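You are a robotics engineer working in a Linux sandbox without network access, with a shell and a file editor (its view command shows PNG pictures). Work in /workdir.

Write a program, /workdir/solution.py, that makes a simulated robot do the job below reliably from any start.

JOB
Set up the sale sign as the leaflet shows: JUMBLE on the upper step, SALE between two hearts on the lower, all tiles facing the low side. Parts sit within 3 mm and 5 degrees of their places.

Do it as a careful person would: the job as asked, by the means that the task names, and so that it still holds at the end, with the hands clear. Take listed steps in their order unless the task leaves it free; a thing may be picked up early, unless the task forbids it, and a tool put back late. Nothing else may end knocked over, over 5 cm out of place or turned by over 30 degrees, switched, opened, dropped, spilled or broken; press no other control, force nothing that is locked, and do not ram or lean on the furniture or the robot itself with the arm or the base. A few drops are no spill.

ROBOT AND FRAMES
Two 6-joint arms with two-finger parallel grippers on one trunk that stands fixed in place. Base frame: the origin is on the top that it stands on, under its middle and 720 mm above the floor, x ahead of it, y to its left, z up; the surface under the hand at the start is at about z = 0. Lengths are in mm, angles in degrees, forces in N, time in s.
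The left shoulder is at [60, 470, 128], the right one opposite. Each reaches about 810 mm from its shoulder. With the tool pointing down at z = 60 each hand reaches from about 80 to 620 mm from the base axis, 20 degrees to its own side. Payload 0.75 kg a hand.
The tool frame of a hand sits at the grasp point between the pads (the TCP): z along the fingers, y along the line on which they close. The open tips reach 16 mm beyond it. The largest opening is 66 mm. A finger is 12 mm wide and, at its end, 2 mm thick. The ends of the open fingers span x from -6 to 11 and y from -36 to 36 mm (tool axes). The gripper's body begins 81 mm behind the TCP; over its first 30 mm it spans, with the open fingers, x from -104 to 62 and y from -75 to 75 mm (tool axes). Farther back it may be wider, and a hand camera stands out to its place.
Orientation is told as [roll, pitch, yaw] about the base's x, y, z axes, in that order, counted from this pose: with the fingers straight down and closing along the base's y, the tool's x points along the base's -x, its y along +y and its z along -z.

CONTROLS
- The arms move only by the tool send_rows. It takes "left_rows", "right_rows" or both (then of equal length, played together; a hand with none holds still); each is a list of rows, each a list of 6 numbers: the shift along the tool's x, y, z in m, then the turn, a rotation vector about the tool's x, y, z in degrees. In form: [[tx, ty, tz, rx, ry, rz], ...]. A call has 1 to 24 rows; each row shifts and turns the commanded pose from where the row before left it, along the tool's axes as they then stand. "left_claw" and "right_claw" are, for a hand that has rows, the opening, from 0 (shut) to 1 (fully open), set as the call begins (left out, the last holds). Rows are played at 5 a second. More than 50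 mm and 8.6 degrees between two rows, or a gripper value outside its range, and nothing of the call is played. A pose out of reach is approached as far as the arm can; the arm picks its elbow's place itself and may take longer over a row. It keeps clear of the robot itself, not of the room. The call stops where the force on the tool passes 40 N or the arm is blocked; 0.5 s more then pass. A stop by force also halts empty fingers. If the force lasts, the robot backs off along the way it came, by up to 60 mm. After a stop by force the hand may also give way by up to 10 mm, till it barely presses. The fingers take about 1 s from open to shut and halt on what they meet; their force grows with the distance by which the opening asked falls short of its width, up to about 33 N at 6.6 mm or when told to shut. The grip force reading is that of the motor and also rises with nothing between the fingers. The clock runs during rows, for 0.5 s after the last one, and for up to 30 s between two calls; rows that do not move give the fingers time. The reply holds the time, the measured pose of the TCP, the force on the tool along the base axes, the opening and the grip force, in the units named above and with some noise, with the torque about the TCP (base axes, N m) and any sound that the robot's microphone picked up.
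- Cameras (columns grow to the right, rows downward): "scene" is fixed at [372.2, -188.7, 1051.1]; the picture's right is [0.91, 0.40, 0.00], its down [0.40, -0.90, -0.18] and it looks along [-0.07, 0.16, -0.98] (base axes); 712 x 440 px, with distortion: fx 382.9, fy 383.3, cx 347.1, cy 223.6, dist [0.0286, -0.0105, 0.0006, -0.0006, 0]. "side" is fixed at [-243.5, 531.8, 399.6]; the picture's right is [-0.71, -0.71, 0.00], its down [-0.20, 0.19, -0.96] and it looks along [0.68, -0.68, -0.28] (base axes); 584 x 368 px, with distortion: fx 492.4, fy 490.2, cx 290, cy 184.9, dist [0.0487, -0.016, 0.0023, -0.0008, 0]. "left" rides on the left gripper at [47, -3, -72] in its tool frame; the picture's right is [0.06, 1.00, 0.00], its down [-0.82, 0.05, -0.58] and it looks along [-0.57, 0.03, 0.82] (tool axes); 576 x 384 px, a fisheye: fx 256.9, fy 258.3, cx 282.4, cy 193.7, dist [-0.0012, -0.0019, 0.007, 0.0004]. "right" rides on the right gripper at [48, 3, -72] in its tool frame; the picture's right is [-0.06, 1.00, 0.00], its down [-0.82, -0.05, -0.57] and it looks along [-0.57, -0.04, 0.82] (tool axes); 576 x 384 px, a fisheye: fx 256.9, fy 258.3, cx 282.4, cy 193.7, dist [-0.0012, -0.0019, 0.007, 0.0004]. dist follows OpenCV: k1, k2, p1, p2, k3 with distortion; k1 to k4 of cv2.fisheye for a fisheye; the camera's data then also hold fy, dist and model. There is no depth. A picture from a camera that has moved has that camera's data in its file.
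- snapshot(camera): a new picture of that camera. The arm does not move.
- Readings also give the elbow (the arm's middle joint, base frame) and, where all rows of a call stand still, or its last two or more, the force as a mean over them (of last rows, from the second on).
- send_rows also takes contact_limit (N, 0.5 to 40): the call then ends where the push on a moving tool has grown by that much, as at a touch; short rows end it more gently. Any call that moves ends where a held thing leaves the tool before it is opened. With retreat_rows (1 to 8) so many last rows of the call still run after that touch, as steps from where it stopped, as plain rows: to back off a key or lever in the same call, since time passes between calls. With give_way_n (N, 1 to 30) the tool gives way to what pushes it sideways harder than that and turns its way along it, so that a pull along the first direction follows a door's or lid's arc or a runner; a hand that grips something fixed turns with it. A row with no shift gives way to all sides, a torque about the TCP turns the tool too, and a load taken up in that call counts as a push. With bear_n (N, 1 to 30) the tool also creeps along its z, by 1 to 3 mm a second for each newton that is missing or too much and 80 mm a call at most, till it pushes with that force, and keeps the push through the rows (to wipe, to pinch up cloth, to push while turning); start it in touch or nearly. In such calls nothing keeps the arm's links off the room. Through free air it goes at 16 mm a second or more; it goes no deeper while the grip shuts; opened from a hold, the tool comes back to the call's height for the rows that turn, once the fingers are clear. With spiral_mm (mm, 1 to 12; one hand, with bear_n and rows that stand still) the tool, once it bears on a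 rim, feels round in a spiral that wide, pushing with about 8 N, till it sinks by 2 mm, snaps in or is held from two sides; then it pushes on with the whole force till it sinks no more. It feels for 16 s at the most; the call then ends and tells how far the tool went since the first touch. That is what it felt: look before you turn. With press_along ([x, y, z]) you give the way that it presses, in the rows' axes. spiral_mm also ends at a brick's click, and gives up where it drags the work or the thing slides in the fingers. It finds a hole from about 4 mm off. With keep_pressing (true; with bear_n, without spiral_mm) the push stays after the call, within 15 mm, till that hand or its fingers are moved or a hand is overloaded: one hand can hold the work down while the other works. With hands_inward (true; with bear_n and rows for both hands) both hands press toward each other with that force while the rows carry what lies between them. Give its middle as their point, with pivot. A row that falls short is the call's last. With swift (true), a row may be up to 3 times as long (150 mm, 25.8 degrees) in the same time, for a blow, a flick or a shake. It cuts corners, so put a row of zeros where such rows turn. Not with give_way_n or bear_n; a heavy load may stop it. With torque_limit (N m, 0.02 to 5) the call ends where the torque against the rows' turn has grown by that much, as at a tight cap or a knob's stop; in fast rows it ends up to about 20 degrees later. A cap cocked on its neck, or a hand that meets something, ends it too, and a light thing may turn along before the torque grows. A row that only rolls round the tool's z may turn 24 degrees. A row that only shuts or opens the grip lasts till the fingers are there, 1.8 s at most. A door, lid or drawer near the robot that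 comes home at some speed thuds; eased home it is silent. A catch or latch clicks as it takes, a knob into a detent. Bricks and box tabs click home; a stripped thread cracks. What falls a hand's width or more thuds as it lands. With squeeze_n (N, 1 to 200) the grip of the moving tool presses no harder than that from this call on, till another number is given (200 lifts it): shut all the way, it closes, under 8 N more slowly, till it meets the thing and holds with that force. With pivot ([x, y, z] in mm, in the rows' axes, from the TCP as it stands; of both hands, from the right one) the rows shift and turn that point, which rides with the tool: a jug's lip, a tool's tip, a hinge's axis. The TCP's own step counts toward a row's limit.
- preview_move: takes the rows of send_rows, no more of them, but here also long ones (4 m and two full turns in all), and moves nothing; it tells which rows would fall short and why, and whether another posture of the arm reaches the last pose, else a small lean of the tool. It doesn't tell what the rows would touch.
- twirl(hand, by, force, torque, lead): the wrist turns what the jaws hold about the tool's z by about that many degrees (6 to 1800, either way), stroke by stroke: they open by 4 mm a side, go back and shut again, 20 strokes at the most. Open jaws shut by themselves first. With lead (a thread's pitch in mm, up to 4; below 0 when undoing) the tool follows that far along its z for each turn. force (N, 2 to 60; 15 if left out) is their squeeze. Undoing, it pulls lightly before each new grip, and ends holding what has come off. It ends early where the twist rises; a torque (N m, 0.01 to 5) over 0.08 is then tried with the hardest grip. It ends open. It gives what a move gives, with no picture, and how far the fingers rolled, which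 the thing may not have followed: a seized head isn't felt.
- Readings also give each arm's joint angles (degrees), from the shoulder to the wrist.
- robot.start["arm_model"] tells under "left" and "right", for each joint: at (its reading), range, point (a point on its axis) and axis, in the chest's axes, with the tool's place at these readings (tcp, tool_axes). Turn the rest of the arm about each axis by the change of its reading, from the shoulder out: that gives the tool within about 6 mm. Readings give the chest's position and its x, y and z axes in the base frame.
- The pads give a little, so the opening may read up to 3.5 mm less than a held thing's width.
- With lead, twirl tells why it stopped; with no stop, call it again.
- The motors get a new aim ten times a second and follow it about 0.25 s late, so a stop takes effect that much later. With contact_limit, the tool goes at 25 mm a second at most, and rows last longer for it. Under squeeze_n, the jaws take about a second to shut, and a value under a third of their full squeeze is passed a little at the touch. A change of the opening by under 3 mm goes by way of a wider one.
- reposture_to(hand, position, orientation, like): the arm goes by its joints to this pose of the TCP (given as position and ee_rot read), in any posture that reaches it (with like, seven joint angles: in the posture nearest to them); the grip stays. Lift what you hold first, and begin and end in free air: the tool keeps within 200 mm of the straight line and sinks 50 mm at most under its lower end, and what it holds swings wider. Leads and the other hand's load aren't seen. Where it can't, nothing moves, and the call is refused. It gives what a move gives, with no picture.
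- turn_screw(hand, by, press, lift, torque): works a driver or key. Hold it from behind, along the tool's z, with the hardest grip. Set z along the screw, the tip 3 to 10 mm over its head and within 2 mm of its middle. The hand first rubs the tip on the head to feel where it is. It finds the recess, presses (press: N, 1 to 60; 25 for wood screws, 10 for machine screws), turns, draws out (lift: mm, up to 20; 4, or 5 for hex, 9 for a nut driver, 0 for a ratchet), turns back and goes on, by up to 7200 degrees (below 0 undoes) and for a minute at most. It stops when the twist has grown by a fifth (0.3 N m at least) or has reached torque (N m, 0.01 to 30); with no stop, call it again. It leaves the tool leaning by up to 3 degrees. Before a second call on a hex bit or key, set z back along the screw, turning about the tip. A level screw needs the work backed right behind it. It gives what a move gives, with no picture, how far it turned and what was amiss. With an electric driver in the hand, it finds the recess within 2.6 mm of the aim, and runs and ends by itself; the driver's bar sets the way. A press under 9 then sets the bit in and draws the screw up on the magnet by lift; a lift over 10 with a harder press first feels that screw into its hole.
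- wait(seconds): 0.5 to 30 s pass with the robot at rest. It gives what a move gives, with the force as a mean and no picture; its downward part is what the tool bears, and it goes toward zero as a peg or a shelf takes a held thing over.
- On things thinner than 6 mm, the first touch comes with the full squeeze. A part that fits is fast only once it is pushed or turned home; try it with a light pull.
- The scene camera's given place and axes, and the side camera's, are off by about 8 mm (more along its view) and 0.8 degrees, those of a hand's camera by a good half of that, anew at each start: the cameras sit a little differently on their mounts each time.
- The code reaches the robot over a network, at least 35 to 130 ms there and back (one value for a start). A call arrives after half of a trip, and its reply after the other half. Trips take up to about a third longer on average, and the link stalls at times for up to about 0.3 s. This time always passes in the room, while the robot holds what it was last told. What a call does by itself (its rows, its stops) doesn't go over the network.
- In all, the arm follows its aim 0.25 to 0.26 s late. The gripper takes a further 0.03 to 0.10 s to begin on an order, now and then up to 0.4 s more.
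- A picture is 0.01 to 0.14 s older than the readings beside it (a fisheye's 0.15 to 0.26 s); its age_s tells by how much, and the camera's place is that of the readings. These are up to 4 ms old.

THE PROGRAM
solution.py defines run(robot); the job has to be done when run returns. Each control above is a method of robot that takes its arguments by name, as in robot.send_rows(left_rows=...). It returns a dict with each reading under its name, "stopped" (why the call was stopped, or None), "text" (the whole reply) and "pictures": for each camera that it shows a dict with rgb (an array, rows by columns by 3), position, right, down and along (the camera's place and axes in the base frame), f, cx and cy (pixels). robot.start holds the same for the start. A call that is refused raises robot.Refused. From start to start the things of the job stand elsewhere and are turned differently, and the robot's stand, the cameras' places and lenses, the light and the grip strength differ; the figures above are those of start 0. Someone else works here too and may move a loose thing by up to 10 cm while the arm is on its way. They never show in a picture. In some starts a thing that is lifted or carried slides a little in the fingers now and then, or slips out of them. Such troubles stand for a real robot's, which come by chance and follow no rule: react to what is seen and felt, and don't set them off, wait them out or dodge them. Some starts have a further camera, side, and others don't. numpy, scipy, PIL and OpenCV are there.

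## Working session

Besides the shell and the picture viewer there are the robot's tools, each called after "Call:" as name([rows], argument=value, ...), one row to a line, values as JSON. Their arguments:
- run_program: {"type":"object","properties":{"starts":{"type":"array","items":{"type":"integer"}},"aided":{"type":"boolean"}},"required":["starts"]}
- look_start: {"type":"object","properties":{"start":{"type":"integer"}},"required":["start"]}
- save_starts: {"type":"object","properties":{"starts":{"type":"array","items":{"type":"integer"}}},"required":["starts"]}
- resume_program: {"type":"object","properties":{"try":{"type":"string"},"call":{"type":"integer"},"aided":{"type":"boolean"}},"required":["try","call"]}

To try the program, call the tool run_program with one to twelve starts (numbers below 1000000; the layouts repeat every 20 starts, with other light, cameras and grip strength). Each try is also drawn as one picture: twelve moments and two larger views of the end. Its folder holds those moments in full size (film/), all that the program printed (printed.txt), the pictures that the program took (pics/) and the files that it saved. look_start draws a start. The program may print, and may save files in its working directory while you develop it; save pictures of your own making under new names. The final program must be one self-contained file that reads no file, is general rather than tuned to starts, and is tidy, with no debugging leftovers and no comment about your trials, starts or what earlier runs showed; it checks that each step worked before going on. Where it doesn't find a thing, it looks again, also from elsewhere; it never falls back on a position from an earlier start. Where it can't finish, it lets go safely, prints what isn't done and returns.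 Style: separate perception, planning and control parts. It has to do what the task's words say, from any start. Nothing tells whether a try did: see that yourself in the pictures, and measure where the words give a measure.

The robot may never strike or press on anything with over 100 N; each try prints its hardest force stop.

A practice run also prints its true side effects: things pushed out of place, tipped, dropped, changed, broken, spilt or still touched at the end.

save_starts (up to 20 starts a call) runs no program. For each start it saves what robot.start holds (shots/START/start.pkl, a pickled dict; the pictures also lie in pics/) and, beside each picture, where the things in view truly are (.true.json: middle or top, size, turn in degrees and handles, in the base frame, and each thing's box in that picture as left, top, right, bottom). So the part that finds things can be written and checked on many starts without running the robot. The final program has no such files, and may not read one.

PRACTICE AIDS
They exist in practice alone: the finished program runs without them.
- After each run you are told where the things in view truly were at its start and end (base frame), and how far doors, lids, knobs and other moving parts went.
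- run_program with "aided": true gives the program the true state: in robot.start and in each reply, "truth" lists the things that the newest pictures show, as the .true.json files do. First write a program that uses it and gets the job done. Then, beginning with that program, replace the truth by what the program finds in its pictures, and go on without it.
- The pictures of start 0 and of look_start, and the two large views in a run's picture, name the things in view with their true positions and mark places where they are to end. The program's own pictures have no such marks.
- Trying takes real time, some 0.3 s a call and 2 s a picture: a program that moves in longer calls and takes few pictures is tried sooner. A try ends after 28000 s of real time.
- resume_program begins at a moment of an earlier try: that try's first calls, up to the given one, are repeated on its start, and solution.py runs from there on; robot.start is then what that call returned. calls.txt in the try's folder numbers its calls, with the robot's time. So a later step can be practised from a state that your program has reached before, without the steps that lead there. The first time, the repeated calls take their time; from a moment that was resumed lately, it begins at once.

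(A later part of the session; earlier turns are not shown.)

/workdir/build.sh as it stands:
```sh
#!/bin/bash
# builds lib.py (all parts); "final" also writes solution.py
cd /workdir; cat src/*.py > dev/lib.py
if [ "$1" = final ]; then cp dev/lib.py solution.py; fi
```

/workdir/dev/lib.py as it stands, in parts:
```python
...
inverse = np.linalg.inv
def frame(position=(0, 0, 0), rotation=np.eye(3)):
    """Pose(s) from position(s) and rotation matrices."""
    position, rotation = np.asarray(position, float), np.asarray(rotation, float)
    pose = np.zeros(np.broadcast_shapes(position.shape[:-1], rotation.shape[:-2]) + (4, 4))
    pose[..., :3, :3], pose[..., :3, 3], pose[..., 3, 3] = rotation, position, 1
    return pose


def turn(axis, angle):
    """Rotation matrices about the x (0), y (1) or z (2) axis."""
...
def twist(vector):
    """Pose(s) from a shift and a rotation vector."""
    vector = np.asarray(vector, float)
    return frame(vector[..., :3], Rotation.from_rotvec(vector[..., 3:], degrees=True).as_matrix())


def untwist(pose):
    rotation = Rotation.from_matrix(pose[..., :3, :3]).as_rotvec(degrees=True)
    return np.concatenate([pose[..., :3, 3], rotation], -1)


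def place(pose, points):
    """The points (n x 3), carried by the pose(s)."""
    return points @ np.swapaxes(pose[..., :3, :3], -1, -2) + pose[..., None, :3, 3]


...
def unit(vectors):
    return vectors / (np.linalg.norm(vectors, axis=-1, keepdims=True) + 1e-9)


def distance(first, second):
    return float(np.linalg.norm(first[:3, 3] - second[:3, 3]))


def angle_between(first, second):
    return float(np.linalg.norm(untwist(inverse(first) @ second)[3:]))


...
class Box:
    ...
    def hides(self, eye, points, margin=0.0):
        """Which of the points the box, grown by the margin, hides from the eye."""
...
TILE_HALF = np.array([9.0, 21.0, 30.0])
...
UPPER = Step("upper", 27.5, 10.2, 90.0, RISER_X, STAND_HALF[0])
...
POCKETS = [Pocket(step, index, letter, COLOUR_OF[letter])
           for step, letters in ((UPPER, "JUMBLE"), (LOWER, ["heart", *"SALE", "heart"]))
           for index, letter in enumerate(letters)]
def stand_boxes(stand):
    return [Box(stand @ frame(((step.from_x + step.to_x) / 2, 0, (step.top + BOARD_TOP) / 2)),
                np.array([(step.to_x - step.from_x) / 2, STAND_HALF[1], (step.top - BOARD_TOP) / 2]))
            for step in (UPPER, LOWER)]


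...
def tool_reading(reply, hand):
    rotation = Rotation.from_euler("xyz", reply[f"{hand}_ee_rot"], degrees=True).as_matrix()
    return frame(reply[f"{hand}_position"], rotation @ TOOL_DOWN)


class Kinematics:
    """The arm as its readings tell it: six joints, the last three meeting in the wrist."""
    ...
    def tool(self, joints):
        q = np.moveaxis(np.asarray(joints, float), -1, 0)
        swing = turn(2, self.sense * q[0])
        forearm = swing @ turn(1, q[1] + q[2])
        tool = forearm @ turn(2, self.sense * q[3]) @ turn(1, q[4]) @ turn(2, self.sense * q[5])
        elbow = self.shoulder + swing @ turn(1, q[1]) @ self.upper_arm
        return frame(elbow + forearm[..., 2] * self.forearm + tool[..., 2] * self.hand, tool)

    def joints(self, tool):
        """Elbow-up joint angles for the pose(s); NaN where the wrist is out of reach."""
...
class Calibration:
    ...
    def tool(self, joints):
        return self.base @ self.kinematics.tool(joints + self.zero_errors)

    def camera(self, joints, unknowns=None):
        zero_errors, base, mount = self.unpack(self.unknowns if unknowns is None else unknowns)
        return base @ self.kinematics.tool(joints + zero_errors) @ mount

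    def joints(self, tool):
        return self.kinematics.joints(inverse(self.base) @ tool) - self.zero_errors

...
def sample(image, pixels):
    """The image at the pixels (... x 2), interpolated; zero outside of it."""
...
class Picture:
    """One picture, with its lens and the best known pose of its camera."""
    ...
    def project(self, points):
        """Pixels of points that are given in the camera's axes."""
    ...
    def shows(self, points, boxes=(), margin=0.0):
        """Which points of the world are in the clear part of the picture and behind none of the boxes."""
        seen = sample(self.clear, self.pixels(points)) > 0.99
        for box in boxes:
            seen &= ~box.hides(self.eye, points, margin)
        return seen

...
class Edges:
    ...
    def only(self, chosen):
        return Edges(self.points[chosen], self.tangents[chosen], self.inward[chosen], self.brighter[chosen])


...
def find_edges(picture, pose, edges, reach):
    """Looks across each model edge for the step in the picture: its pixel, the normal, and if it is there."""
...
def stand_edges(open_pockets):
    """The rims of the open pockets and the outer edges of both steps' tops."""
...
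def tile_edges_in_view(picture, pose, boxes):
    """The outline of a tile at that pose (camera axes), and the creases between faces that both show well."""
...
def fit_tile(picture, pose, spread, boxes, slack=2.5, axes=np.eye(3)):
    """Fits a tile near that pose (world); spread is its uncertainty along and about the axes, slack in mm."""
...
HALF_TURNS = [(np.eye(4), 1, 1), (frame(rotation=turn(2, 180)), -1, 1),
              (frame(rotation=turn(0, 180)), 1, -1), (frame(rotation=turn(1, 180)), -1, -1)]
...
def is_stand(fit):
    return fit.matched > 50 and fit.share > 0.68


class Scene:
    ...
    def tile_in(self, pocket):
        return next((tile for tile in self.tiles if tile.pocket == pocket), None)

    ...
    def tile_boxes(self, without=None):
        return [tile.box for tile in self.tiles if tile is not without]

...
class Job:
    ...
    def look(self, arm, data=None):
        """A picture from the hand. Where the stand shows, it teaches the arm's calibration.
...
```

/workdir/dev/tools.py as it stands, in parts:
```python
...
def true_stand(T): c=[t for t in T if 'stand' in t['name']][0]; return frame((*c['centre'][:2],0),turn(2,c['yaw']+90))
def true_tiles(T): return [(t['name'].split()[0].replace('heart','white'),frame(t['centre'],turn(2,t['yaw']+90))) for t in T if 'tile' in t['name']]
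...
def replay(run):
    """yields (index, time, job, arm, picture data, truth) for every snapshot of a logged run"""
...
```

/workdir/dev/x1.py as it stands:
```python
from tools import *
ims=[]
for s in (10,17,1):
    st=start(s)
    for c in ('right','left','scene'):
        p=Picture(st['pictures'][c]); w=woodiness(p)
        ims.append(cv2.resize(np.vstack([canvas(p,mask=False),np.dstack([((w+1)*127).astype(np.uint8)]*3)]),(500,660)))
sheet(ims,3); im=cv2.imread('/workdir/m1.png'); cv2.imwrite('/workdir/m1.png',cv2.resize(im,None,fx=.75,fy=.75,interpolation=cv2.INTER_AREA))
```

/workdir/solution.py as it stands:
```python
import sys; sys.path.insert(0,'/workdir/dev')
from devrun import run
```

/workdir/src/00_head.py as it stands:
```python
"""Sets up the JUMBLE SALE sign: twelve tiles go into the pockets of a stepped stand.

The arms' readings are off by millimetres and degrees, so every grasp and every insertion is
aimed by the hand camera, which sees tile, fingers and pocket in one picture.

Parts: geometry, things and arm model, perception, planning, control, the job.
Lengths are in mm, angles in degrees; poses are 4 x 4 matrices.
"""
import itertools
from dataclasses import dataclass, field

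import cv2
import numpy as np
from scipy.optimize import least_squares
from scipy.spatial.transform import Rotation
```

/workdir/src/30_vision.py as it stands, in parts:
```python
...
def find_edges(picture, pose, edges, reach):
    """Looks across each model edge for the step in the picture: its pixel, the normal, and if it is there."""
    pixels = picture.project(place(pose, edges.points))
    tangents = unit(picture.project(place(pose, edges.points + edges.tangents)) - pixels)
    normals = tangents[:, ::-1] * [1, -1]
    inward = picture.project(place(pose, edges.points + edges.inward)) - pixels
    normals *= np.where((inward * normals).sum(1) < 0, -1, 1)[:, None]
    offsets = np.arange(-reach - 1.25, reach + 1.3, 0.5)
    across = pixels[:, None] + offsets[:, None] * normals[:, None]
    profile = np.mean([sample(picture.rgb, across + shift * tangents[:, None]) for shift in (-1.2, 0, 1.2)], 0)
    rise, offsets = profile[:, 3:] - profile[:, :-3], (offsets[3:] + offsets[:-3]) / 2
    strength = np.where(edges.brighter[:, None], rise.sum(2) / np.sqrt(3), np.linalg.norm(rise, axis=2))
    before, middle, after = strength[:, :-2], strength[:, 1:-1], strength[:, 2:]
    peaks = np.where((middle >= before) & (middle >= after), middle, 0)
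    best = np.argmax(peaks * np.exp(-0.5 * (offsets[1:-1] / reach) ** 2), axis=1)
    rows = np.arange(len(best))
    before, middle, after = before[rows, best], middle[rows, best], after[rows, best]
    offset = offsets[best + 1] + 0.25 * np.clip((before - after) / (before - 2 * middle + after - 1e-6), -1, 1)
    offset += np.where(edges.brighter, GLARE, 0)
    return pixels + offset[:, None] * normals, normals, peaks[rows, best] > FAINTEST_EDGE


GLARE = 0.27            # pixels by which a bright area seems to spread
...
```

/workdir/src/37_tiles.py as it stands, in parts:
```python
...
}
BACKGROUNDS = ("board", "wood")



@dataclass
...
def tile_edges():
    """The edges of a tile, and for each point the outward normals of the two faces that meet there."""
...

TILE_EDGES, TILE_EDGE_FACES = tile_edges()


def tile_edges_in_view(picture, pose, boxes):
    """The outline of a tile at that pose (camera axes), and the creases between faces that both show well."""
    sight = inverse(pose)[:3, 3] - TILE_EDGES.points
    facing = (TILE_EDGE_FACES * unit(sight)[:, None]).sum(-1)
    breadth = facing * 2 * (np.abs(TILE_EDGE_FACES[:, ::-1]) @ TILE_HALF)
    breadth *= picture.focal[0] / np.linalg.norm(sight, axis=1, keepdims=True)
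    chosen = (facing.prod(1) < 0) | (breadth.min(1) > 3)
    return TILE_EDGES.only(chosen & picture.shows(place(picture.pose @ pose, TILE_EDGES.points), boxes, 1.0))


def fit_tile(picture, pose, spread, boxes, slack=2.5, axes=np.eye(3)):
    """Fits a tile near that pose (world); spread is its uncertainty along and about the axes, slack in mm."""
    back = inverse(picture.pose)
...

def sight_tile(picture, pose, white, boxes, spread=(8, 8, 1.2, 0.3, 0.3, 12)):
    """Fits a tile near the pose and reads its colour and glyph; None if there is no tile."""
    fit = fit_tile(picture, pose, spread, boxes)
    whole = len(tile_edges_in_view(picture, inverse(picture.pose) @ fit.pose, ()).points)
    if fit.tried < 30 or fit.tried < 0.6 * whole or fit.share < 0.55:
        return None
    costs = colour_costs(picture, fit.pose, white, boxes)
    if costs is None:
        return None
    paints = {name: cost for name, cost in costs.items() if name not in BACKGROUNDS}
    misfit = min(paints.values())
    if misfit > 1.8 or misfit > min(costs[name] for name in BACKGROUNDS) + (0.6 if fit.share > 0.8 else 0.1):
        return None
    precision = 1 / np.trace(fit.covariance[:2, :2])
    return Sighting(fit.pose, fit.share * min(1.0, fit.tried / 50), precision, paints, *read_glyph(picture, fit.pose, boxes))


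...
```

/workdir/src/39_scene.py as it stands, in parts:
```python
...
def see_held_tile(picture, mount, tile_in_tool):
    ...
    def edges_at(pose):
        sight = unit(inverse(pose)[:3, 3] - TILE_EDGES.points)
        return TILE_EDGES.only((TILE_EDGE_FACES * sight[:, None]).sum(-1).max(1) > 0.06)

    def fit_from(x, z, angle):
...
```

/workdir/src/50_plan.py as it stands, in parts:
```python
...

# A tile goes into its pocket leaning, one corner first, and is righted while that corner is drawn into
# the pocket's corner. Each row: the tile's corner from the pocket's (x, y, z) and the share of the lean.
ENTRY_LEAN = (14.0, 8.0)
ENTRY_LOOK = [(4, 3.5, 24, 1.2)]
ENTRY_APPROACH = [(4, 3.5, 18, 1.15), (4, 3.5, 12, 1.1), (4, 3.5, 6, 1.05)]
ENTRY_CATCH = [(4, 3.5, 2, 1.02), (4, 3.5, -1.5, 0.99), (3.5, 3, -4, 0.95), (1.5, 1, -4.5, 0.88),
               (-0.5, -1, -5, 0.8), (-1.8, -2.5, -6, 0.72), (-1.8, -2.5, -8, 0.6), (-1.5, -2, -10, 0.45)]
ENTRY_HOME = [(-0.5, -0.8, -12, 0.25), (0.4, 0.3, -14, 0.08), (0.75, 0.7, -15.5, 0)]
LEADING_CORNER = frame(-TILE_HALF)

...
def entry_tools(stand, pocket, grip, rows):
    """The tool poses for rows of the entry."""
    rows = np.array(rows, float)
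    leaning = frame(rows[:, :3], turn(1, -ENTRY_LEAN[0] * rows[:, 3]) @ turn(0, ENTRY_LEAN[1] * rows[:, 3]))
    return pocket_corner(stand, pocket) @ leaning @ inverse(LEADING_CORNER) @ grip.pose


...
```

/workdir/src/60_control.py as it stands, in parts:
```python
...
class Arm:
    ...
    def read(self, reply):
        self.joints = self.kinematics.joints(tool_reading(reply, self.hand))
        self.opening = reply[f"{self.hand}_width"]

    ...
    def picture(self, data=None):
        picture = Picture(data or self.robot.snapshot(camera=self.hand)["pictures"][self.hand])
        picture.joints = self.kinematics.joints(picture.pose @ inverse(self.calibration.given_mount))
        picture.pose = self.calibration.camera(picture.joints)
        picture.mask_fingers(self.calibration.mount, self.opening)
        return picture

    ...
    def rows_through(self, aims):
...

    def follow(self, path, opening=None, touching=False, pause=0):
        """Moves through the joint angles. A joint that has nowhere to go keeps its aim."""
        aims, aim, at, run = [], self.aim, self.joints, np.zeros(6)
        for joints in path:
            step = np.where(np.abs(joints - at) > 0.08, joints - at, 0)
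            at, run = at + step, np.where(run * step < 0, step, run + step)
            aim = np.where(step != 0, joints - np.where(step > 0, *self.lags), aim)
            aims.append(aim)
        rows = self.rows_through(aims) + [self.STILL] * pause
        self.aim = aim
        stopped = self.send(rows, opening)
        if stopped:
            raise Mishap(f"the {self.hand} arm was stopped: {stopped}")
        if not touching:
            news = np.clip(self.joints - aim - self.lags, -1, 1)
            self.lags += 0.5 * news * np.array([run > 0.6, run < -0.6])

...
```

View /workdir/m1.png

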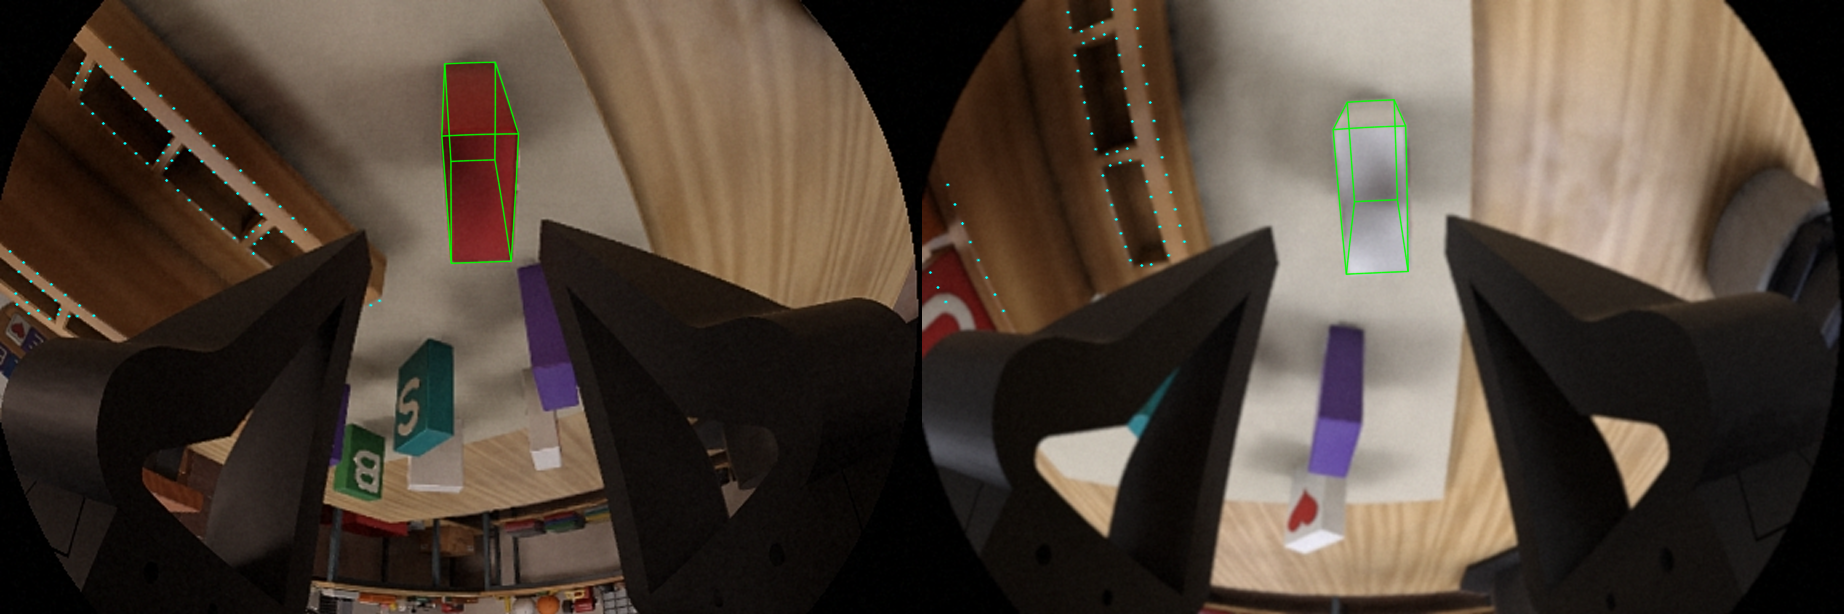

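```bash
cd /workdir/dev && cat > ba0.py <<'EOF'
"""collects edge matches of stand and tiles for a logged run"""
from tools import *
run=sys.argv[1]; out=[]
for n,tt,j,arm,d,tr in replay(run):
    p=j.look(arm,d); sc=j.scene; held=[] if arm.tile is None else [Box(arm.tool@inverse(arm.grip.pose),TILE_HALF+2)]
    e=dict(t=tt,hand=arm.hand,q=p.joints,held=arm.tile is not None,obs=[],lens=(p.focal,p.centre,p.lens),online=p.pose,stand=sc.stand,cal=arm.calibration)
    T=[t for t in tr if 'stand' in t['name']]
    if is_stand(p.stand) and T:
        ed=stand_edges([k for k in POCKETS if not sc.tile_in(k)]); W=place(p.pose@p.stand.pose,ed.points)
        ok=p.shows(W,sc.tile_boxes(arm.tile)+held,1.5)&~(stand_boxes(p.pose@p.stand.pose)[0].hides(p.eye,W,1.5)&(ed.points[:,2]<UPPER.top)); ed=ed.only(ok)
        uv,nn,f=find_edges(p,p.stand.pose,ed,2); g=((p.project(place(p.stand.pose,ed.points))-uv)*nn).sum(1); f&=abs(g)<1.2
        e['obs'].append(('stand',true_stand(T),ed.only(f),uv[f],nn[f],None))
    TT=true_tiles(tr)
    for x in sc.tiles:
        if x is arm.tile or distance(x.pose,p.pose)>330 or not TT: continue
        c,P=min(TT,key=lambda a:distance(a[1],x.pose))
        if distance(P,x.pose)>16: continue
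        boxes=[Box(b.pose,b.half-1.5) for b in stand_boxes(sc.stand)]+sc.tile_boxes(x)+held
        if len(tile_edges_in_view(p,inverse(p.pose)@x.pose,boxes).points)<40: continue
        f=max((fit_tile(p,frame((a,b,z))@x.pose,(8,8,5,.7,.7,12),boxes,4) for a,b in((0,0),(-4,0),(4,0),(0,4),(0,-4)) for z in(-3,2)),key=lambda f:f.matched)
        if f.share<.75 or f.tried<40: continue
        pose=min((f.pose@h[0] for h in HALF_TURNS),key=lambda a:angle_between(a,P))
        if angle_between(pose,P)>10: continue
        C=inverse(p.pose)@pose; ed=tile_edges_in_view(p,C,boxes); uv,nn,ff=find_edges(p,C,ed,2); g=((p.project(place(C,ed.points))-uv)*nn).sum(1); ff&=abs(g)<1.2
        lum=lambda s: sample(p.rgb,uv+s*nn).sum(1)
        e['obs'].append((c+('*' if x.pocket else ''),P,ed.only(ff),uv[ff],nn[ff],np.log((lum(2)+10)/(lum(-2)+10))[ff]))
    out.append(e); print(tt,arm.hand,[(o[0],len(o[3])) for o in e['obs']],flush=True)
pickle.dump(out,open(f'ba_{run}.pkl','wb'))
EOF
(python ba0.py 007_start0 > /tmp/a.txt & python ba0.py 007_start11 > /tmp/b.txt; wait); head -30 /tmp/a.txt
```

```text
9.2 left [('stand', 479)]
12.3 left [('stand', 799)]
15.6 left [('stand', 793)]
27.4 right [('stand', 575)]
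30.9 right [('stand', 573)]
35.5 right [('stand', 789)]
38.7 right [('stand', 474)]
50.3 left [('green', 79)]
63.3 left [('stand', 306), ('purple', 91)]
81.7 right [('stand', 167), ('teal', 92), ('red', 71), ('white', 48)]
84.9 right [('stand', 379), ('teal', 56), ('purple', 78)]
88.9 right [('stand', 282), ('purple', 94), ('red', 90)]
96.3 right [('stand', 756), ('yellow', 76), ('brown', 60), ('grey', 86), ('pink', 86), ('orange', 71)]
106.3 right [('stand', 210), ('red', 60)]
114.0 right [('stand', 235), ('teal', 48), ('purple', 56), ('orange*', 56), ('red', 75)]
122.7 right [('stand', 363), ('yellow', 69), ('brown', 69), ('blue', 52), ('grey', 42)]
132.7 right [('stand', 206)]
141.0 right [('stand', 247), ('yellow*', 54), ('teal', 72), ('purple', 90)]
151.4 left [('white', 90), ('green', 67), ('white', 73)]
166.3 left [('stand', 122), ('blue', 72)]
188.1 right [('stand', 134), ('teal', 42), ('green', 67), ('purple', 69), ('red', 94)]
200.1 right [('stand', 196)]
208.6 right [('stand', 273), ('green*', 56)]
216.2 right [('stand', 78), ('blue', 62), ('grey', 92)]
229.5 right [('stand', 229), ('orange*', 42)]
238.0 right [('stand', 337), ('blue*', 56)]
249.2 left [('teal', 66), ('purple', 69), ('red', 60)]
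261.3 left [('stand', 131)]
282.4 right [('stand', 123), ('teal', 42), ('purple', 68), ('purple', 71), ('red', 95)]
294.5 right [('stand', 173), ('yellow*', 38), ('orange*', 41)]
```

```bash
cd /workdir/dev && cat > ba1.py <<'EOF'
from tools import *
run,hand=sys.argv[1:3]; E=[e for e in pickle.load(open(f'ba_{run}.pkl','rb')) if e['hand']==hand]
cal=E[-1]['cal']; p=Picture.__new__(Picture); p.focal,p.centre,p.lens=E[0]['lens']; p.fisheye=True
keys=sorted({(o[0],tuple(o[1][:3,3])) for e in E for o in e['obs']}); 
def faces(ed):
    inw=ed.inward.astype(float); n1=np.zeros_like(inw); n2=n1.copy()
    for i,v in enumerate(inw):
        a,b=np.nonzero(v)[0]; n1[i,a]=-v[a]; n2[i,b]=-v[b]
    return n1,n2
for e in E: e['F']=[None if o[0]=='stand' else faces(o[2]) for o in e['obs']]
mode=sys.argv[3] if len(sys.argv)>3 else ''
def res(x,split=False):
    u=np.r_[x[:18],0,0,0]; r,gl,fs,grow=x[18:22]; off=x[22:].reshape(-1,3); out=[]
    p.focal=E[0]['lens'][0]*(1+fs*.01)
    for e in E:
        C=inverse(cal.camera(e['q'],u))
        for o,F in zip(e['obs'],e['F']):
            k=keys.index((o[0],tuple(o[1][:3,3]))); T=C@o[1]@frame((*off[k,:2],0),turn(2,off[k,2])); P=o[2].points
            if F is not None:
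                s=inverse(T)[:3,3]-P; t=o[2].tangents; m=unit(np.cross(s,t)); d=F[0]+F[1]; m*=np.sign((m*d).sum(1))[:,None]
                crease=((s*F[0]).sum(1)>0)&((s*F[1]).sum(1)>0); m[crease]=d[crease]/2**.5
                P=P-r*d+r*m+grow*d
            g=((p.project(place(T,P))-o[3])*o[4]).sum(1)
            if F is not None: g=g-gl*np.tanh(2*o[5])
            out.append(g*(1 if split else (.5 if F is None else 1)))
    if split: return out
    return np.concatenate(out+[u/cal.PRIOR*.3,off.ravel()*1.0,[r*.01,gl*.01,fs*(.1 if 'f' in mode else 100),grow*(.1 if 'g' in mode else 100)]])
x=np.r_[cal.unknowns[:18],0,0,0,0,np.zeros(3*len(keys))]
s=least_squares(res,x,loss='soft_l1',f_scale=.4,max_nfev=25); x=s.x
print('cost',s.cost,'unk',x[:18],'r,glare,f,grow',x[18:22]); print('online',cal.unknowns)
R=iter(res(x,True)); u=np.r_[x[:18],0,0,0]
k=keys.index(next(k for k in keys if k[0]=='stand'))
for e in E:
    true=cal.camera(e['q'],u); S=[o[1] for ee in E for o in ee['obs'] if o[0]=='stand'][0]
    on=S@inverse(e['stand'])@e['online']; tip=frame((0,0,130))
    print(f"{e['t']:4.0f}",'H' if e['held'] else ' ','online err at 130mm',((on@tip)-(true@tip))[:3,3],' '.join(f'{o[0][:3]}:{np.sqrt(np.mean(next(R)**2)):.2f}' for o in e['obs']))
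EOF
(python ba1.py 007_start0 right > /tmp/a.txt & python ba1.py 007_start11 right > /tmp/b.txt; wait); cat /tmp/a.txt; cat /tmp/b.txt
```

```text
cost 1533.7112454402356 unk [-0.33  0.38 -0.21  1.07 -1.6  -0.99 -7.68 -3.81  4.75  0.03  0.41 -0.19  0.19  2.45  2.71  0.25 -0.   -0.57] r,glare,f,grow [1.07 0.14 0.   0.01]
online [-0.28 -0.03  1.24  0.93 -2.71 -1.26 -0.85 -0.84  9.4  -0.15  0.02 -0.16 -1.06  0.3   2.89  0.08 -0.03  0.02 -1.51 -1.49 -1.02]
  27   online err at 130mm [ 0.18 -1.58 -0.72] sta:2.10
  31   online err at 130mm [-2.71  0.42 -0.78] sta:1.30
  36   online err at 130mm [-2.84  3.53  0.84] sta:0.92
  39   online err at 130mm [-4.02  2.64 -2.59] sta:0.33
  82   online err at 130mm [ 2.13 -3.31 -1.11] sta:3.79 tea:1.87 red:5.29 whi:0.44
  85   online err at 130mm [-1.4   1.14 -1.48] sta:1.80 tea:1.06 pur:0.38
  89   online err at 130mm [-1.98  2.16 -1.11] sta:1.62 pur:0.38 red:1.11
  96   online err at 130mm [-0.65  1.3   0.1 ] sta:0.39 yel:0.77 bro:0.44 gre:0.68 pin:0.36 ora:0.39
 106 H online err at 130mm [ 0.08 -3.12  0.15] sta:3.55 red:2.88
 114   online err at 130mm [-1.06  0.94  0.65] sta:0.54 tea:1.15 pur:0.72 ora:0.42 red:0.50
 123   online err at 130mm [-0.67  1.57 -0.43] sta:0.54 yel:0.59 bro:0.95 blu:0.73 gre:0.87
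 133 H online err at 130mm [-1.31  1.73  0.05] sta:0.90
 141   online err at 130mm [-1.65  0.88  0.43] sta:0.94 yel:0.95 tea:0.47 pur:0.47
 188   online err at 130mm [ 0.82  0.9  -1.07] sta:1.78 tea:0.72 gre:0.56 pur:0.62 red:0.55
 200 H online err at 130mm [-1.17  1.64 -0.04] sta:0.62
 209   online err at 130mm [-1.93  1.36  0.17] sta:1.06 gre:0.70
 216   online err at 130mm [-0.21  1.43 -1.25] sta:1.53 blu:0.68 gre:1.01
 230 H online err at 130mm [-1.46  1.18 -0.09] sta:0.66 ora:0.72
 238   online err at 130mm [-1.46  1.37  0.06] sta:0.85 blu:0.85
 282   online err at 130mm [-0.22  0.76 -0.88] sta:0.89 tea:0.73 pur:0.39 pur:0.39 red:0.63
 294 H online err at 130mm [-1.59  4.34 -0.16] sta:2.50 yel:0.68 ora:0.59
 304 H online err at 130mm [-1.31  4.52 -0.02] sta:2.73 yel:1.85 ora:0.69
 312   online err at 130mm [-1.33  2.31 -0.02] sta:0.76 pur:0.59
 364   online err at 130mm [-0.01  0.87 -0.79] sta:0.94 tea:0.67 whi:0.65 pur:0.33 red:0.66
 373 H online err at 130mm [-0.12  2.09 -0.14] red:3.50
cost 727.8830146699901 unk [ 0.31  0.13  0.66 -1.14 -2.84  1.75 -5.26 -1.04  1.84 -0.07 -0.42  0.24  2.91  1.84  2.76 -0.22  0.27 -0.33] r,glare,f,grow [ 1.27  0.25 -0.    0.01]
online [ 0.14  0.29  1.02 -1.23 -3.46  1.39 -0.94 -1.68  5.58 -0.12 -0.59  0.08  1.92  1.06  3.96 -0.25  0.18  0.05 -1.66 -3.02  1.39]
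  24   online err at 130mm [-1.6  -0.05 -0.16] sta:1.33
  28   online err at 130mm [-2.08  0.34 -0.07] sta:0.88
  32   online err at 130mm [-1.01  1.16  0.9 ] sta:0.42
  35   online err at 130mm [-1.84  0.34  0.79] sta:0.60
  80   online err at 130mm [-0.09 -0.95 -0.73] sta:1.33 tea:0.80 pur:0.77 red:0.50
  87 H online err at 130mm [-2.56  1.28 -0.15] sta:3.05 pur:0.61
  94 H online err at 130mm [-0.56  1.69 -0.03] sta:0.67 pur:0.52
 103   online err at 130mm [-0.29  1.41 -0.8 ] sta:0.90 pur:1.19 pur:0.67 red:0.38 whi:0.35
 111   online err at 130mm [-0.49 -0.71  1.06] sta:0.53 yel:0.41 gre:0.50 pin:0.57 ora:0.39 bro:0.34
 123 H online err at 130mm [-0.46  1.85  0.11] sta:0.92
 131   online err at 130mm [-0.61  1.03 -0.55] sta:0.52 pur:0.52 ora:1.17
 139   online err at 130mm [-1.   -0.83  0.69] sta:0.62 yel:0.40 blu:0.59 blu:0.34 bro:1.28
 151 H online err at 130mm [-0.59  1.27  0.32] sta:0.51
 158   online err at 130mm [-0.5   1.41 -0.46] sta:0.92 yel:1.06 tea:0.35 pur:0.48
 201   online err at 130mm [-0.12  1.47 -0.98] sta:0.75 gre:0.79 pur:0.31 whi:0.37
 213 H online err at 130mm [-0.71  1.46  0.64] sta:0.58 red:2.07
 220   online err at 130mm [-0.59  1.39 -0.15] sta:0.57 gre:1.19
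 227   online err at 130mm [-1.47  0.82  0.63] sta:0.58 blu:0.97 bro:0.83
 237 H online err at 130mm [-0.61  0.98  0.81] sta:0.43 red:1.16 ora:0.80
 244   online err at 130mm [-0.68  1.01 -0.03] sta:0.58 blu:0.50
 291   online err at 130mm [-0.53  1.74 -0.81] sta:0.58 pur:0.67 pur:0.65 whi:0.34
 304 H online err at 130mm [-0.63  0.65  0.92] sta:0.54 yel:0.69 ora:0.37
 312   online err at 130mm [-1.09  0.84  0.12] sta:0.72 pur:0.39
 354   online err at 130mm [ 0.03  1.98 -0.69] sta:0.99 pur:0.72 whi:0.53 whi:0.42
```

```bash
cd /workdir/dev && cat > t1.py <<'EOF'
from tools import *
for run in ('007_start0','007_start11'):
    L=pickle.load(open(f'/workdir/runs/{run}/log.pkl','rb')); last=None; k=0
    for i,(n,kw,r) in enumerate(L):
        if n=='send_rows': last=(kw,r)
        if n=='snapshot' and kw['camera']=='right':
            h='right'; d=r['pictures'][h]; M=inverse(tool_reading(L[0][2],h))@Picture(L[0][2]['pictures'][h]).pose
            T=Picture(d).pose@inverse(M); rows=np.array(last[0].get('right_rows',[[0]*6]))
            print(f"{last[1]['t']:.1f}",r.get('t'),d.get('age_s'),'creep',untwist(inverse(tool_reading(last[1],h))@T),'last row',np.linalg.norm(rows[-1,:3]*1000).round(1),np.linalg.norm(rows[-1,3:]).round(1),len(rows)); k+=1
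            if k>13: break
print(r.keys(),d.keys())
EOF
python t1.py; grep -n "wait\|STILL\|\[0\]\*6\|zeros" cal*.py x1.py | head
```

```text
27.4 None 0.207 creep [ 0.02 -1.39  0.45 -0.04 -0.05 -0.07] last row 20.5 4.4 20
30.9 None 0.21 creep [-0.37 -0.34 -0.14 -0.03  0.01 -0.02] last row 5.7 4.7 14
35.5 None 0.237 creep [ 0.25 -1.44  0.09 -0.01 -0.02 -0.01] last row 14.3 3.1 19
38.7 None 0.23 creep [ 0.27 -0.1  -0.25 -0.03 -0.03 -0.05] last row 11.8 7.5 12
81.7 None 0.207 creep [-0.33 -0.93  0.66 -0.01 -0.03 -0.04] last row 25.7 3.0 21
84.9 None 0.207 creep [ 0.29 -1.55  0.05 -0.07 -0.02 -0.13] last row 11.5 3.2 11
88.9 None 0.226 creep [ 0.64 -2.05  0.23 -0.02 -0.05 -0.19] last row 9.5 2.7 12
96.3 None 0.209 creep [-0.48 -1.51  0.28 -0.04 -0.07 -0.08] last row 11.7 0.9 2
106.3 None 0.222 creep [-0.17 -1.64  0.46  0.03 -0.02  0.01] last row 22.9 1.4 21
114.0 None 0.228 creep [ 0.06 -1.51 -0.05 -0.04 -0.07 -0.03] last row 10.4 0.0 4
122.7 None 0.224 creep [ 0.59 -1.81  0.12 -0.04 -0.05 -0.05] last row 10.5 0.0 7
132.7 None 0.22 creep [ 0.1  -1.41  0.69 -0.07  0.06 -0.09] last row 11.4 0.0 3
141.0 None 0.216 creep [ 0.05 -1.58 -0.54 -0.01 -0.02 -0.09] last row 10.5 0.0 4
188.1 None 0.226 creep [ 0.08 -1.5   0.28 -0.08  0.02 -0.05] last row 11.6 0.0 2
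24.2 None 0.184 creep [-1.14 -1.85  0.25  0.16 -0.07 -0.11] last row 21.9 6.0 15
27.9 None 0.174 creep [-0.66 -0.29 -0.09 -0.02  0.04  0.08] last row 5.9 4.7 14
32.0 None 0.191 creep [-0.66 -1.66 -0.01  0.02  0.01  0.04] last row 16.8 3.6 17
35.2 None 0.173 creep [ 0.22  0.48  0.32 -0.05  0.07  0.1 ] last row 12.8 7.5 12
79.5 None 0.18 creep [-0.45  0.23  0.35 -0.1  -0.02  0.04] last row 22.8 1.6 24
87.4 None 0.186 creep [-0.73 -1.54  0.32  0.08 -0.08 -0.05] last row 17.7 7.2 9
94.3 None 0.196 creep [-0.6  -1.39  0.43  0.07 -0.01 -0.02] last row 1.5 1.9 6
102.9 None 0.173 creep [-0.57 -1.43 -0.08  0.05  0.03  0.02] last row 10.2 0.1 4
110.8 None 0.176 creep [-0.94 -1.44  0.45  0.07 -0.01  0.05] last row 10.4 0.1 7
122.8 None 0.192 creep [-0.64 -1.13  0.32  0.06  0.05 -0.02] last row 12.1 0.9 3
130.8 None 0.172 creep [-0.8  -1.42  0.42  0.09  0.04 -0.04] last row 10.1 0.1 4
138.7 None 0.192 creep [-1.21 -1.48  0.35  0.01  0.01 -0.01] last row 10.5 0.1 7
150.9 None 0.166 creep [-0.7  -1.34  0.62  0.07 -0.02 -0.02] last row 11.9 0.1 5
158.1 None 0.188 creep [-0.73 -1.21 -0.53  0.06  0.02 -0.03] last row 10.5 0.1 4
dict_keys(['stopped', 'text', 'taken', 'truth', 'pictures']) dict_keys(['position', 'right', 'down', 'along', 'f', 'cx', 'cy', 'fy', 'dist', 'model', 'age_s', 'rgb'])
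cal1.py:18:                r=least_squares(lambda x:((p.proj(app(twist(x)@T,P[ok]))-q[ok])*n[ok]).sum(1),np.zeros(6),loss='cauchy',f_scale=.5); T=twist(r.x)@T
cal2.py:28:        r=least_squares(res,np.zeros(31),args=(mode,),loss='soft_l1',f_scale=.7); x=r.x
```

```bash
cd /workdir/dev && cat > t1.py <<'EOF'
from tools import *
for run in ('007_start0','007_start11','007_start4','004_start4'):
  L=pickle.load(open(f'/workdir/runs/{run}/log.pkl','rb'))
  for h in ('right','left'):
    A=[tool_reading(L[0][2],h)];B=[Picture(L[0][2]['pictures'][h]).pose]; Q=[L[0][2][h+'_joint angles']]
    for i,(n,kw,r) in enumerate(L):
        if r and h+'_position' in r: last=r
        if n=='snapshot' and kw['camera']==h: A.append(tool_reading(last,h)); B.append(Picture(r['pictures'][h]).pose); Q.append(last[h+'_joint angles'])
    if len(A)<4: continue
    A=np.array(A);B=np.array(B); M=inverse(A[0])@B[0]
    f=lambda x: untwist(inverse(frame(x[:3])@A@M@twist(x[3:]))@B)*[1,1,1,5,5,5]
    s=least_squares(lambda x:f(x).ravel(),np.zeros(9),loss='soft_l1',f_scale=.2); print(run,h,len(A),s.x,'res',f(s.x).std(0)/[1,1,1,5,5,5],'first',f(s.x)[0], 'M',(M@twist(s.x[3:]))[:3,3])
    K=Kinematics(L[0][2],h); dq=K.joints(A)-np.delete(np.array(Q),2,1); print('   ik-read',dq.mean(0),dq.std(0))
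print(L[0][2]['pictures']['right'].keys(), last)
EOF
python t1.py | cut -c1-1500
```

```text
007_start0 right 26 [ 0.93  0.83 -0.13 -0.73 -0.76 -0.49 -0.03  0.05 -0.02] res [0.16 0.2  0.24 0.04 0.04 0.03] first [-0.15  0.11 -0.11  0.15 -0.26  0.12] M [ 47.55   2.9  -71.27]
   ik-read [ 0.   -0.03  0.12  0.01 -0.1   0.04] [0.03 0.04 0.05 0.04 0.05 0.06]
007_start0 left 13 [-1.6   0.33  0.47 -0.27  0.84  1.36  0.01 -0.    0.03] res [0.22 0.17 0.22 0.04 0.04 0.02] first [-0.16  0.19 -0.08 -0.06  0.02 -0.16] M [ 47.61  -2.74 -71.06]
   ik-read [ 0.01  0.01  0.04 -0.01 -0.09  0.07] [0.03 0.05 0.06 0.05 0.06 0.05]
007_start11 right 25 [ 0.28  1.28 -0.64 -1.08  0.11 -0.6   0.01 -0.03 -0.02] res [0.18 0.18 0.26 0.04 0.03 0.06] first [-0.22  0.08 -0.03 -0.04  0.16  0.09] M [ 47.59   2.86 -71.73]
   ik-read [-0.03  0.01 -0.05  0.02  0.02  0.02] [0.04 0.03 0.05 0.04 0.05 0.04]
007_start11 left 15 [-1.46 -0.77  0.14  0.65  0.87  1.12  0.04 -0.03 -0.01] res [0.19 0.18 0.2  0.02 0.05 0.03] first [ 0.04  0.28 -0.15 -0.18  0.13  0.06] M [ 47.58  -2.93 -71.37]
   ik-read [ 0.01  0.03 -0.07  0.01 -0.    0.04] [0.04 0.03 0.06 0.04 0.05 0.06]
007_start4 right 13 [ 1.16  0.45 -1.01 -0.37 -0.46 -1.35 -0.    0.04  0.04] res [0.19 0.28 0.39 0.04 0.08 0.08] first [-0.15  0.1  -0.13  0.02 -0.18 -0.19] M [ 47.77   2.75 -72.15]
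   ik-read [-0.02 -0.02  0.03  0.01 -0.04  0.02] [0.03 0.04 0.04 0.07 0.04 0.04]
007_start4 left 6 [-0.79  1.33  0.62 -1.79  0.29  0.72  0.04 -0.01  0.01] res [0.42 0.22 0.32 0.09 0.06 0.08] first [ 0.41 -0.05  0.18 -0.18  0.07 -0.03] M [ 47.81  -3.09 -71.05]
   ik-read [ 0.02  0.02 -0.03 -0.01 -0.04  0.05] [0.03 0.07 0.05 0.04 0.05 0.05]Traceback (most recent call last):
  File "/workdir/dev/t1.py", line 5, in <module>
    A=[tool_reading(L[0][2],h)];B=[Picture(L[0][2]['pictures'][h]).pose]; Q=[L[0][2][h+'_joint angles']]
                    ~~~~^^^
KeyError: 2
```

```bash
cd /workdir && python - <<'EOF'
import re
s=open('src/60_control.py').read()
s=s.replace('''        picture.joints = self.kinematics.joints(picture.pose @ inverse(self.calibration.given_mount))
        picture.pose = self.calibration.camera(picture.joints)
''','''        picture.joints, picture.pose = self.joints, self.calibration.camera(self.joints)
''')
open('src/60_control.py','w').write(s)
EOF
./build.sh; cd dev; python - <<'EOF'
from tools import *
for run in ('007_start0','007_start11'):
    E=pickle.load(open(f'ba_{run}.pkl','rb'))
    for e,(n,tt,j,arm,d,tr) in zip(E,replay(run)): e['q']=arm.joints
    pickle.dump(E,open(f'ba_{run}.pkl','wb'))
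EOF
(python ba1.py 007_start0 right > /tmp/a.txt & python ba1.py 007_start11 right > /tmp/b.txt; wait); cat /tmp/a.txt; cat /tmp/b.txt
```

```text
cost 1472.0135211311513 unk [-0.3   0.27 -0.07  1.08 -1.64 -1.21 -6.07 -2.77  4.86  0.    0.4  -0.17 -0.57  1.52  2.24  0.2  -0.06 -0.37] r,glare,f,grow [1.04 0.14 0.   0.01]
online [-0.28 -0.03  1.24  0.93 -2.71 -1.26 -0.85 -0.84  9.4  -0.15  0.02 -0.16 -1.06  0.3   2.89  0.08 -0.03  0.02 -1.51 -1.49 -1.02]
  27   online err at 130mm [-0.05 -1.53 -0.83] sta:2.04
  31   online err at 130mm [-2.69  0.58 -0.81] sta:1.33
  36   online err at 130mm [-3.11  2.86  0.75] sta:0.86
  39   online err at 130mm [-4.3   2.22 -2.  ] sta:0.31
  82   online err at 130mm [ 2.05 -2.92 -1.37] sta:3.45 tea:1.89 red:5.15 whi:0.42
  85   online err at 130mm [-1.66  0.98 -1.47] sta:1.87 tea:1.06 pur:0.42
  89   online err at 130mm [-2.14  2.36 -1.29] sta:1.75 pur:0.37 red:1.03
  96   online err at 130mm [-0.88  1.56 -0.02] sta:0.40 yel:0.80 bro:0.36 gre:0.57 pin:0.35 ora:0.39
 106 H online err at 130mm [ 0.15 -2.86  0.27] sta:3.50 red:2.57
 114   online err at 130mm [-1.22  0.82  0.68] sta:0.50 tea:1.07 pur:0.60 ora:0.37 red:0.53
 123   online err at 130mm [-0.72  1.33 -0.47] sta:0.60 yel:0.62 bro:1.03 blu:0.74 gre:0.68
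 133 H online err at 130mm [-1.46  1.71 -0.31] sta:0.82
 141   online err at 130mm [-1.75  0.8   0.86] sta:0.85 yel:0.79 tea:0.39 pur:0.45
 188   online err at 130mm [ 0.54  1.08 -1.32] sta:1.38 tea:0.55 gre:0.55 pur:0.61 red:0.46
 200 H online err at 130mm [-1.28  1.69 -0.49] sta:0.57
 209   online err at 130mm [-1.78  1.08  0.42] sta:0.80 gre:0.59
 216   online err at 130mm [-0.31  1.2  -1.46] sta:1.68 blu:0.64 gre:1.00
 230 H online err at 130mm [-1.68  1.24 -0.19] sta:0.71 ora:0.72
 238   online err at 130mm [-1.38  1.05 -0.19] sta:1.01 blu:0.89
 282   online err at 130mm [-0.45  0.79 -0.88] sta:0.74 tea:0.69 pur:0.41 pur:0.36 red:0.63
 294 H online err at 130mm [-1.77  4.   -0.31] sta:2.30 yel:0.60 ora:0.54
 304 H online err at 130mm [-1.54  4.33  0.02] sta:2.63 yel:1.85 ora:0.61
 312   online err at 130mm [-1.69  2.07 -0.11] sta:0.80 pur:0.59
 364   online err at 130mm [-0.17  1.31 -0.78] sta:0.89 tea:0.73 whi:0.67 pur:0.33 red:0.55
 373 H online err at 130mm [-0.28  2.11 -0.88] red:3.08
cost 596.2510730427975 unk [ 0.27  0.18  0.68 -1.09 -2.94  1.4  -5.43  0.52  0.95 -0.01 -0.5   0.2   2.12  2.2   2.25 -0.13  0.07 -0.09] r,glare,f,grow [ 1.15  0.26 -0.   -0.  ]
online [ 0.14  0.29  1.02 -1.23 -3.46  1.39 -0.94 -1.68  5.58 -0.12 -0.59  0.08  1.92  1.06  3.96 -0.25  0.18  0.05 -1.66 -3.02  1.39]
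  24   online err at 130mm [-0.98  0.25  0.05] sta:0.74
  28   online err at 130mm [-1.8  -0.05  0.09] sta:0.76
  32   online err at 130mm [-0.35  1.07  1.21] sta:0.44
  35   online err at 130mm [-1.84  0.54  0.79] sta:0.56
  80   online err at 130mm [-0.15 -0.79 -0.62] sta:1.11 tea:0.69 pur:0.53 red:0.52
  87 H online err at 130mm [-2.32  1.33  0.15] sta:2.75 pur:0.53
  94 H online err at 130mm [-0.42  1.64  0.01] sta:0.72 pur:0.53
 103   online err at 130mm [-0.23  1.04 -0.55] sta:0.78 pur:1.09 pur:0.56 red:0.33 whi:0.33
 111   online err at 130mm [-0.15 -0.55  1.04] sta:0.52 yel:0.39 gre:0.49 pin:0.56 ora:0.40 bro:0.38
 123 H online err at 130mm [-0.42  1.65  0.06] sta:0.79
 131   online err at 130mm [-0.51  0.85 -0.85] sta:0.63 pur:0.39 ora:1.20
 139   online err at 130mm [-0.72 -0.64  0.55] sta:0.56 yel:0.41 blu:0.53 blu:0.29 bro:1.32
 151 H online err at 130mm [-0.22  1.12  0.03] sta:0.59
 158   online err at 130mm [-0.55  1.08  0.15] sta:0.67 yel:0.81 tea:0.28 pur:0.46
 201   online err at 130mm [-0.1   1.36 -1.12] sta:0.58 gre:0.78 pur:0.30 whi:0.37
 213 H online err at 130mm [-0.47  1.04  0.62] sta:0.46 red:2.03
 220   online err at 130mm [-0.58  1.32  0.22] sta:0.46 gre:1.02
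 227   online err at 130mm [-0.95  0.8   0.55] sta:0.61 blu:0.99 bro:0.79
 237 H online err at 130mm [-0.41  0.96  0.94] sta:0.42 red:1.16 ora:0.84
 244   online err at 130mm [-0.63  1.04  0.47] sta:0.50 blu:0.37
 291   online err at 130mm [-0.15  1.5  -0.74] sta:0.68 pur:0.49 pur:0.67 whi:0.30
 304 H online err at 130mm [-0.34  0.61  0.55] sta:0.56 yel:0.68 ora:0.44
 312   online err at 130mm [-0.6   0.73  0.28] sta:0.61 pur:0.34
 354   online err at 130mm [ 0.03  1.56 -1.09] sta:0.63 pur:0.48 whi:0.48 whi:0.34
```

```bash
cd /workdir
python - <<'EOF'
def sub(f,a,b):
    s=open(f).read(); assert s.count(a)==1,(f,a,s.count(a)); open(f,'w').write(s.replace(a,b))
sub('src/30_vision.py','''    offset += np.where(edges.brighter, GLARE, 0)
''','''    outside, inside = (profile[rows, best + shift].sum(1) + 10 for shift in (0, 5))
    offset += GLARE * np.tanh(3 * np.log(inside / outside))
''')
sub('src/37_tiles.py','''BACKGROUNDS = ("board", "wood")


''','''BACKGROUNDS = ("board", "wood")

''')
sub('src/37_tiles.py','''TILE_EDGES, TILE_EDGE_FACES = tile_edges()

''','''TILE_EDGES, TILE_EDGE_FACES = tile_edges()
ROUNDING = 1.1      # radius of a tile's edges


def rounded_edges(pose):
    """Where the edges of a tile at that pose (camera axes) seem to be, and how squarely their faces show."""
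    sight = inverse(pose)[:3, 3] - TILE_EDGES.points
    facing = (TILE_EDGE_FACES * unit(sight)[:, None]).sum(-1)
    outward = -TILE_EDGES.inward
    grazed = unit(np.cross(sight, TILE_EDGES.tangents))
    grazed *= np.sign((grazed * outward).sum(1, keepdims=True))
    bulge = np.where(facing.min(1, keepdims=True) > 0, unit(outward), grazed)
    return replace(TILE_EDGES, points=TILE_EDGES.points + ROUNDING * (bulge - outward)), facing

''')
sub('src/37_tiles.py','''    sight = inverse(pose)[:3, 3] - TILE_EDGES.points
    facing = (TILE_EDGE_FACES * unit(sight)[:, None]).sum(-1)
    breadth = facing * 2 * (np.abs(TILE_EDGE_FACES[:, ::-1]) @ TILE_HALF)
    breadth *= picture.focal[0] / np.linalg.norm(sight, axis=1, keepdims=True)
    chosen = (facing.prod(1) < 0) | (breadth.min(1) > 3)
    return TILE_EDGES.only(chosen & picture.shows(place(picture.pose @ pose, TILE_EDGES.points), boxes, 1.0))
''','''    edges, facing = rounded_edges(pose)
    breadth = facing * 2 * (np.abs(TILE_EDGE_FACES[:, ::-1]) @ TILE_HALF) * picture.focal[0] / np.linalg.norm(pose[:3, 3])
    chosen = (facing.prod(1) < 0) | (breadth.min(1) > 3)
    return edges.only(chosen & picture.shows(place(picture.pose @ pose, edges.points), boxes, 1.0))
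''')
sub('src/37_tiles.py','spread=(8, 8, 1.2, 0.3, 0.3, 12)','spread=(8, 8, 2, 0.4, 0.4, 12)')
sub('src/39_scene.py','''        sight = unit(inverse(pose)[:3, 3] - TILE_EDGES.points)
        return TILE_EDGES.only((TILE_EDGE_FACES * sight[:, None]).sum(-1).max(1) > 0.06)
''','''        edges, facing = rounded_edges(pose)
        return edges.only(facing.max(1) > 0.06)
''')
sub('src/00_head.py','import dataclass, field','import dataclass, field, replace')
sub('src/60_control.py','''        picture = Picture(data or self.robot.snapshot(camera=self.hand)["pictures"][self.hand])
''','''        """A picture by the hand's camera, taken once the arm is at rest; or the given one."""
        if data is None:
            self.read(self.robot.wait(seconds=0.5))
            data = self.robot.snapshot(camera=self.hand)["pictures"][self.hand]
        picture = Picture(data)
''')
sub('src/60_control.py','touching=False, pause=0):','touching=False):')
sub('src/60_control.py','self.rows_through(aims) + [self.STILL] * pause','self.rows_through(aims)')
sub('src/50_plan.py',open('src/50_plan.py').read().split('# A tile goes into its pocket leaning')[1].split('LEADING_CORNER =')[0],''', one corner first, and is righted while that corner is drawn into
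# the pocket's corner. Each row: the tile's corner from the pocket's (x, y, z), the lean about y and about x.
ENTRY_LOOK = [(4, 3.5, 24, 17, 13)]
ENTRY_APPROACH = [(4, 3.5, 18, 16.2, 12.5), (4, 3.5, 12, 15.5, 12), (4, 3.5, 6, 14.8, 11.5)]
ENTRY_CATCH = [(4, 3.5, 2, 14.3, 11.2), (4, 3.5, -1.5, 14, 11), (3.5, 2.5, -3.5, 13.4, 10.7), (1.5, 0, -4, 12.4, 10.2),
               (-0.5, -2, -4.5, 11.2, 9.7), (-1.8, -3.2, -5.5, 10, 9.2), (-1.8, -3.2, -7.5, 8.5, 8), (-1.5, -3, -9.5, 6.5, 6)]
ENTRY_HOME = [(-1, -2, -11.5, 4, 3.8), (0, -0.5, -13.5, 1.5, 1.3), (0.75, 0.7, -15, 0, 0)]
''')
sub('src/50_plan.py','turn(1, -ENTRY_LEAN[0] * rows[:, 3]) @ turn(0, ENTRY_LEAN[1] * rows[:, 3])','turn(1, -rows[:, 3]) @ turn(0, rows[:, 4])')
EOF
sed -n 44,66p src/50_plan.py
```

```text
# For a pocket the camera is on the reader's right, where the pockets are still open.
SEATING_GRIPS = [Grip.of(0, -1, angle) for angle in (0, 5, 10, 15, 20, -5, -10, -15, -20)]
ALL_GRIPS = [Grip.of(axis, sense, angle) for axis in (0, 1) for sense in (-1, 1) for angle in np.arange(-180, 180, 7.5)]


# A tile goes into its pocket leaning, one corner first, and is righted while that corner is drawn into
# the pocket's corner. Each row: the tile's corner from the pocket's (x, y, z), the lean about y and about x.
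ENTRY_LOOK = [(4, 3.5, 24, 17, 13)]
ENTRY_APPROACH = [(4, 3.5, 18, 16.2, 12.5), (4, 3.5, 12, 15.5, 12), (4, 3.5, 6, 14.8, 11.5)]
ENTRY_CATCH = [(4, 3.5, 2, 14.3, 11.2), (4, 3.5, -1.5, 14, 11), (3.5, 2.5, -3.5, 13.4, 10.7), (1.5, 0, -4, 12.4, 10.2),
               (-0.5, -2, -4.5, 11.2, 9.7), (-1.8, -3.2, -5.5, 10, 9.2), (-1.8, -3.2, -7.5, 8.5, 8), (-1.5, -3, -9.5, 6.5, 6)]
ENTRY_HOME = [(-1, -2, -11.5, 4, 3.8), (0, -0.5, -13.5, 1.5, 1.3), (0.75, 0.7, -15, 0, 0)]
LEADING_CORNER = frame(-TILE_HALF)


def pocket_corner(stand, pocket):
    return stand @ frame(pocket.mouth - [TILE_HALF[0] + 0.75, POCKET_HALF_WIDTH, 0])


def entry_tools(stand, pocket, grip, rows):
    """The tool poses for rows of the entry."""
    rows = np.array(rows, float)
    leaning = frame(rows[:, :3], turn(1, -rows[:, 3]) @ turn(0, rows[:, 4]))
```

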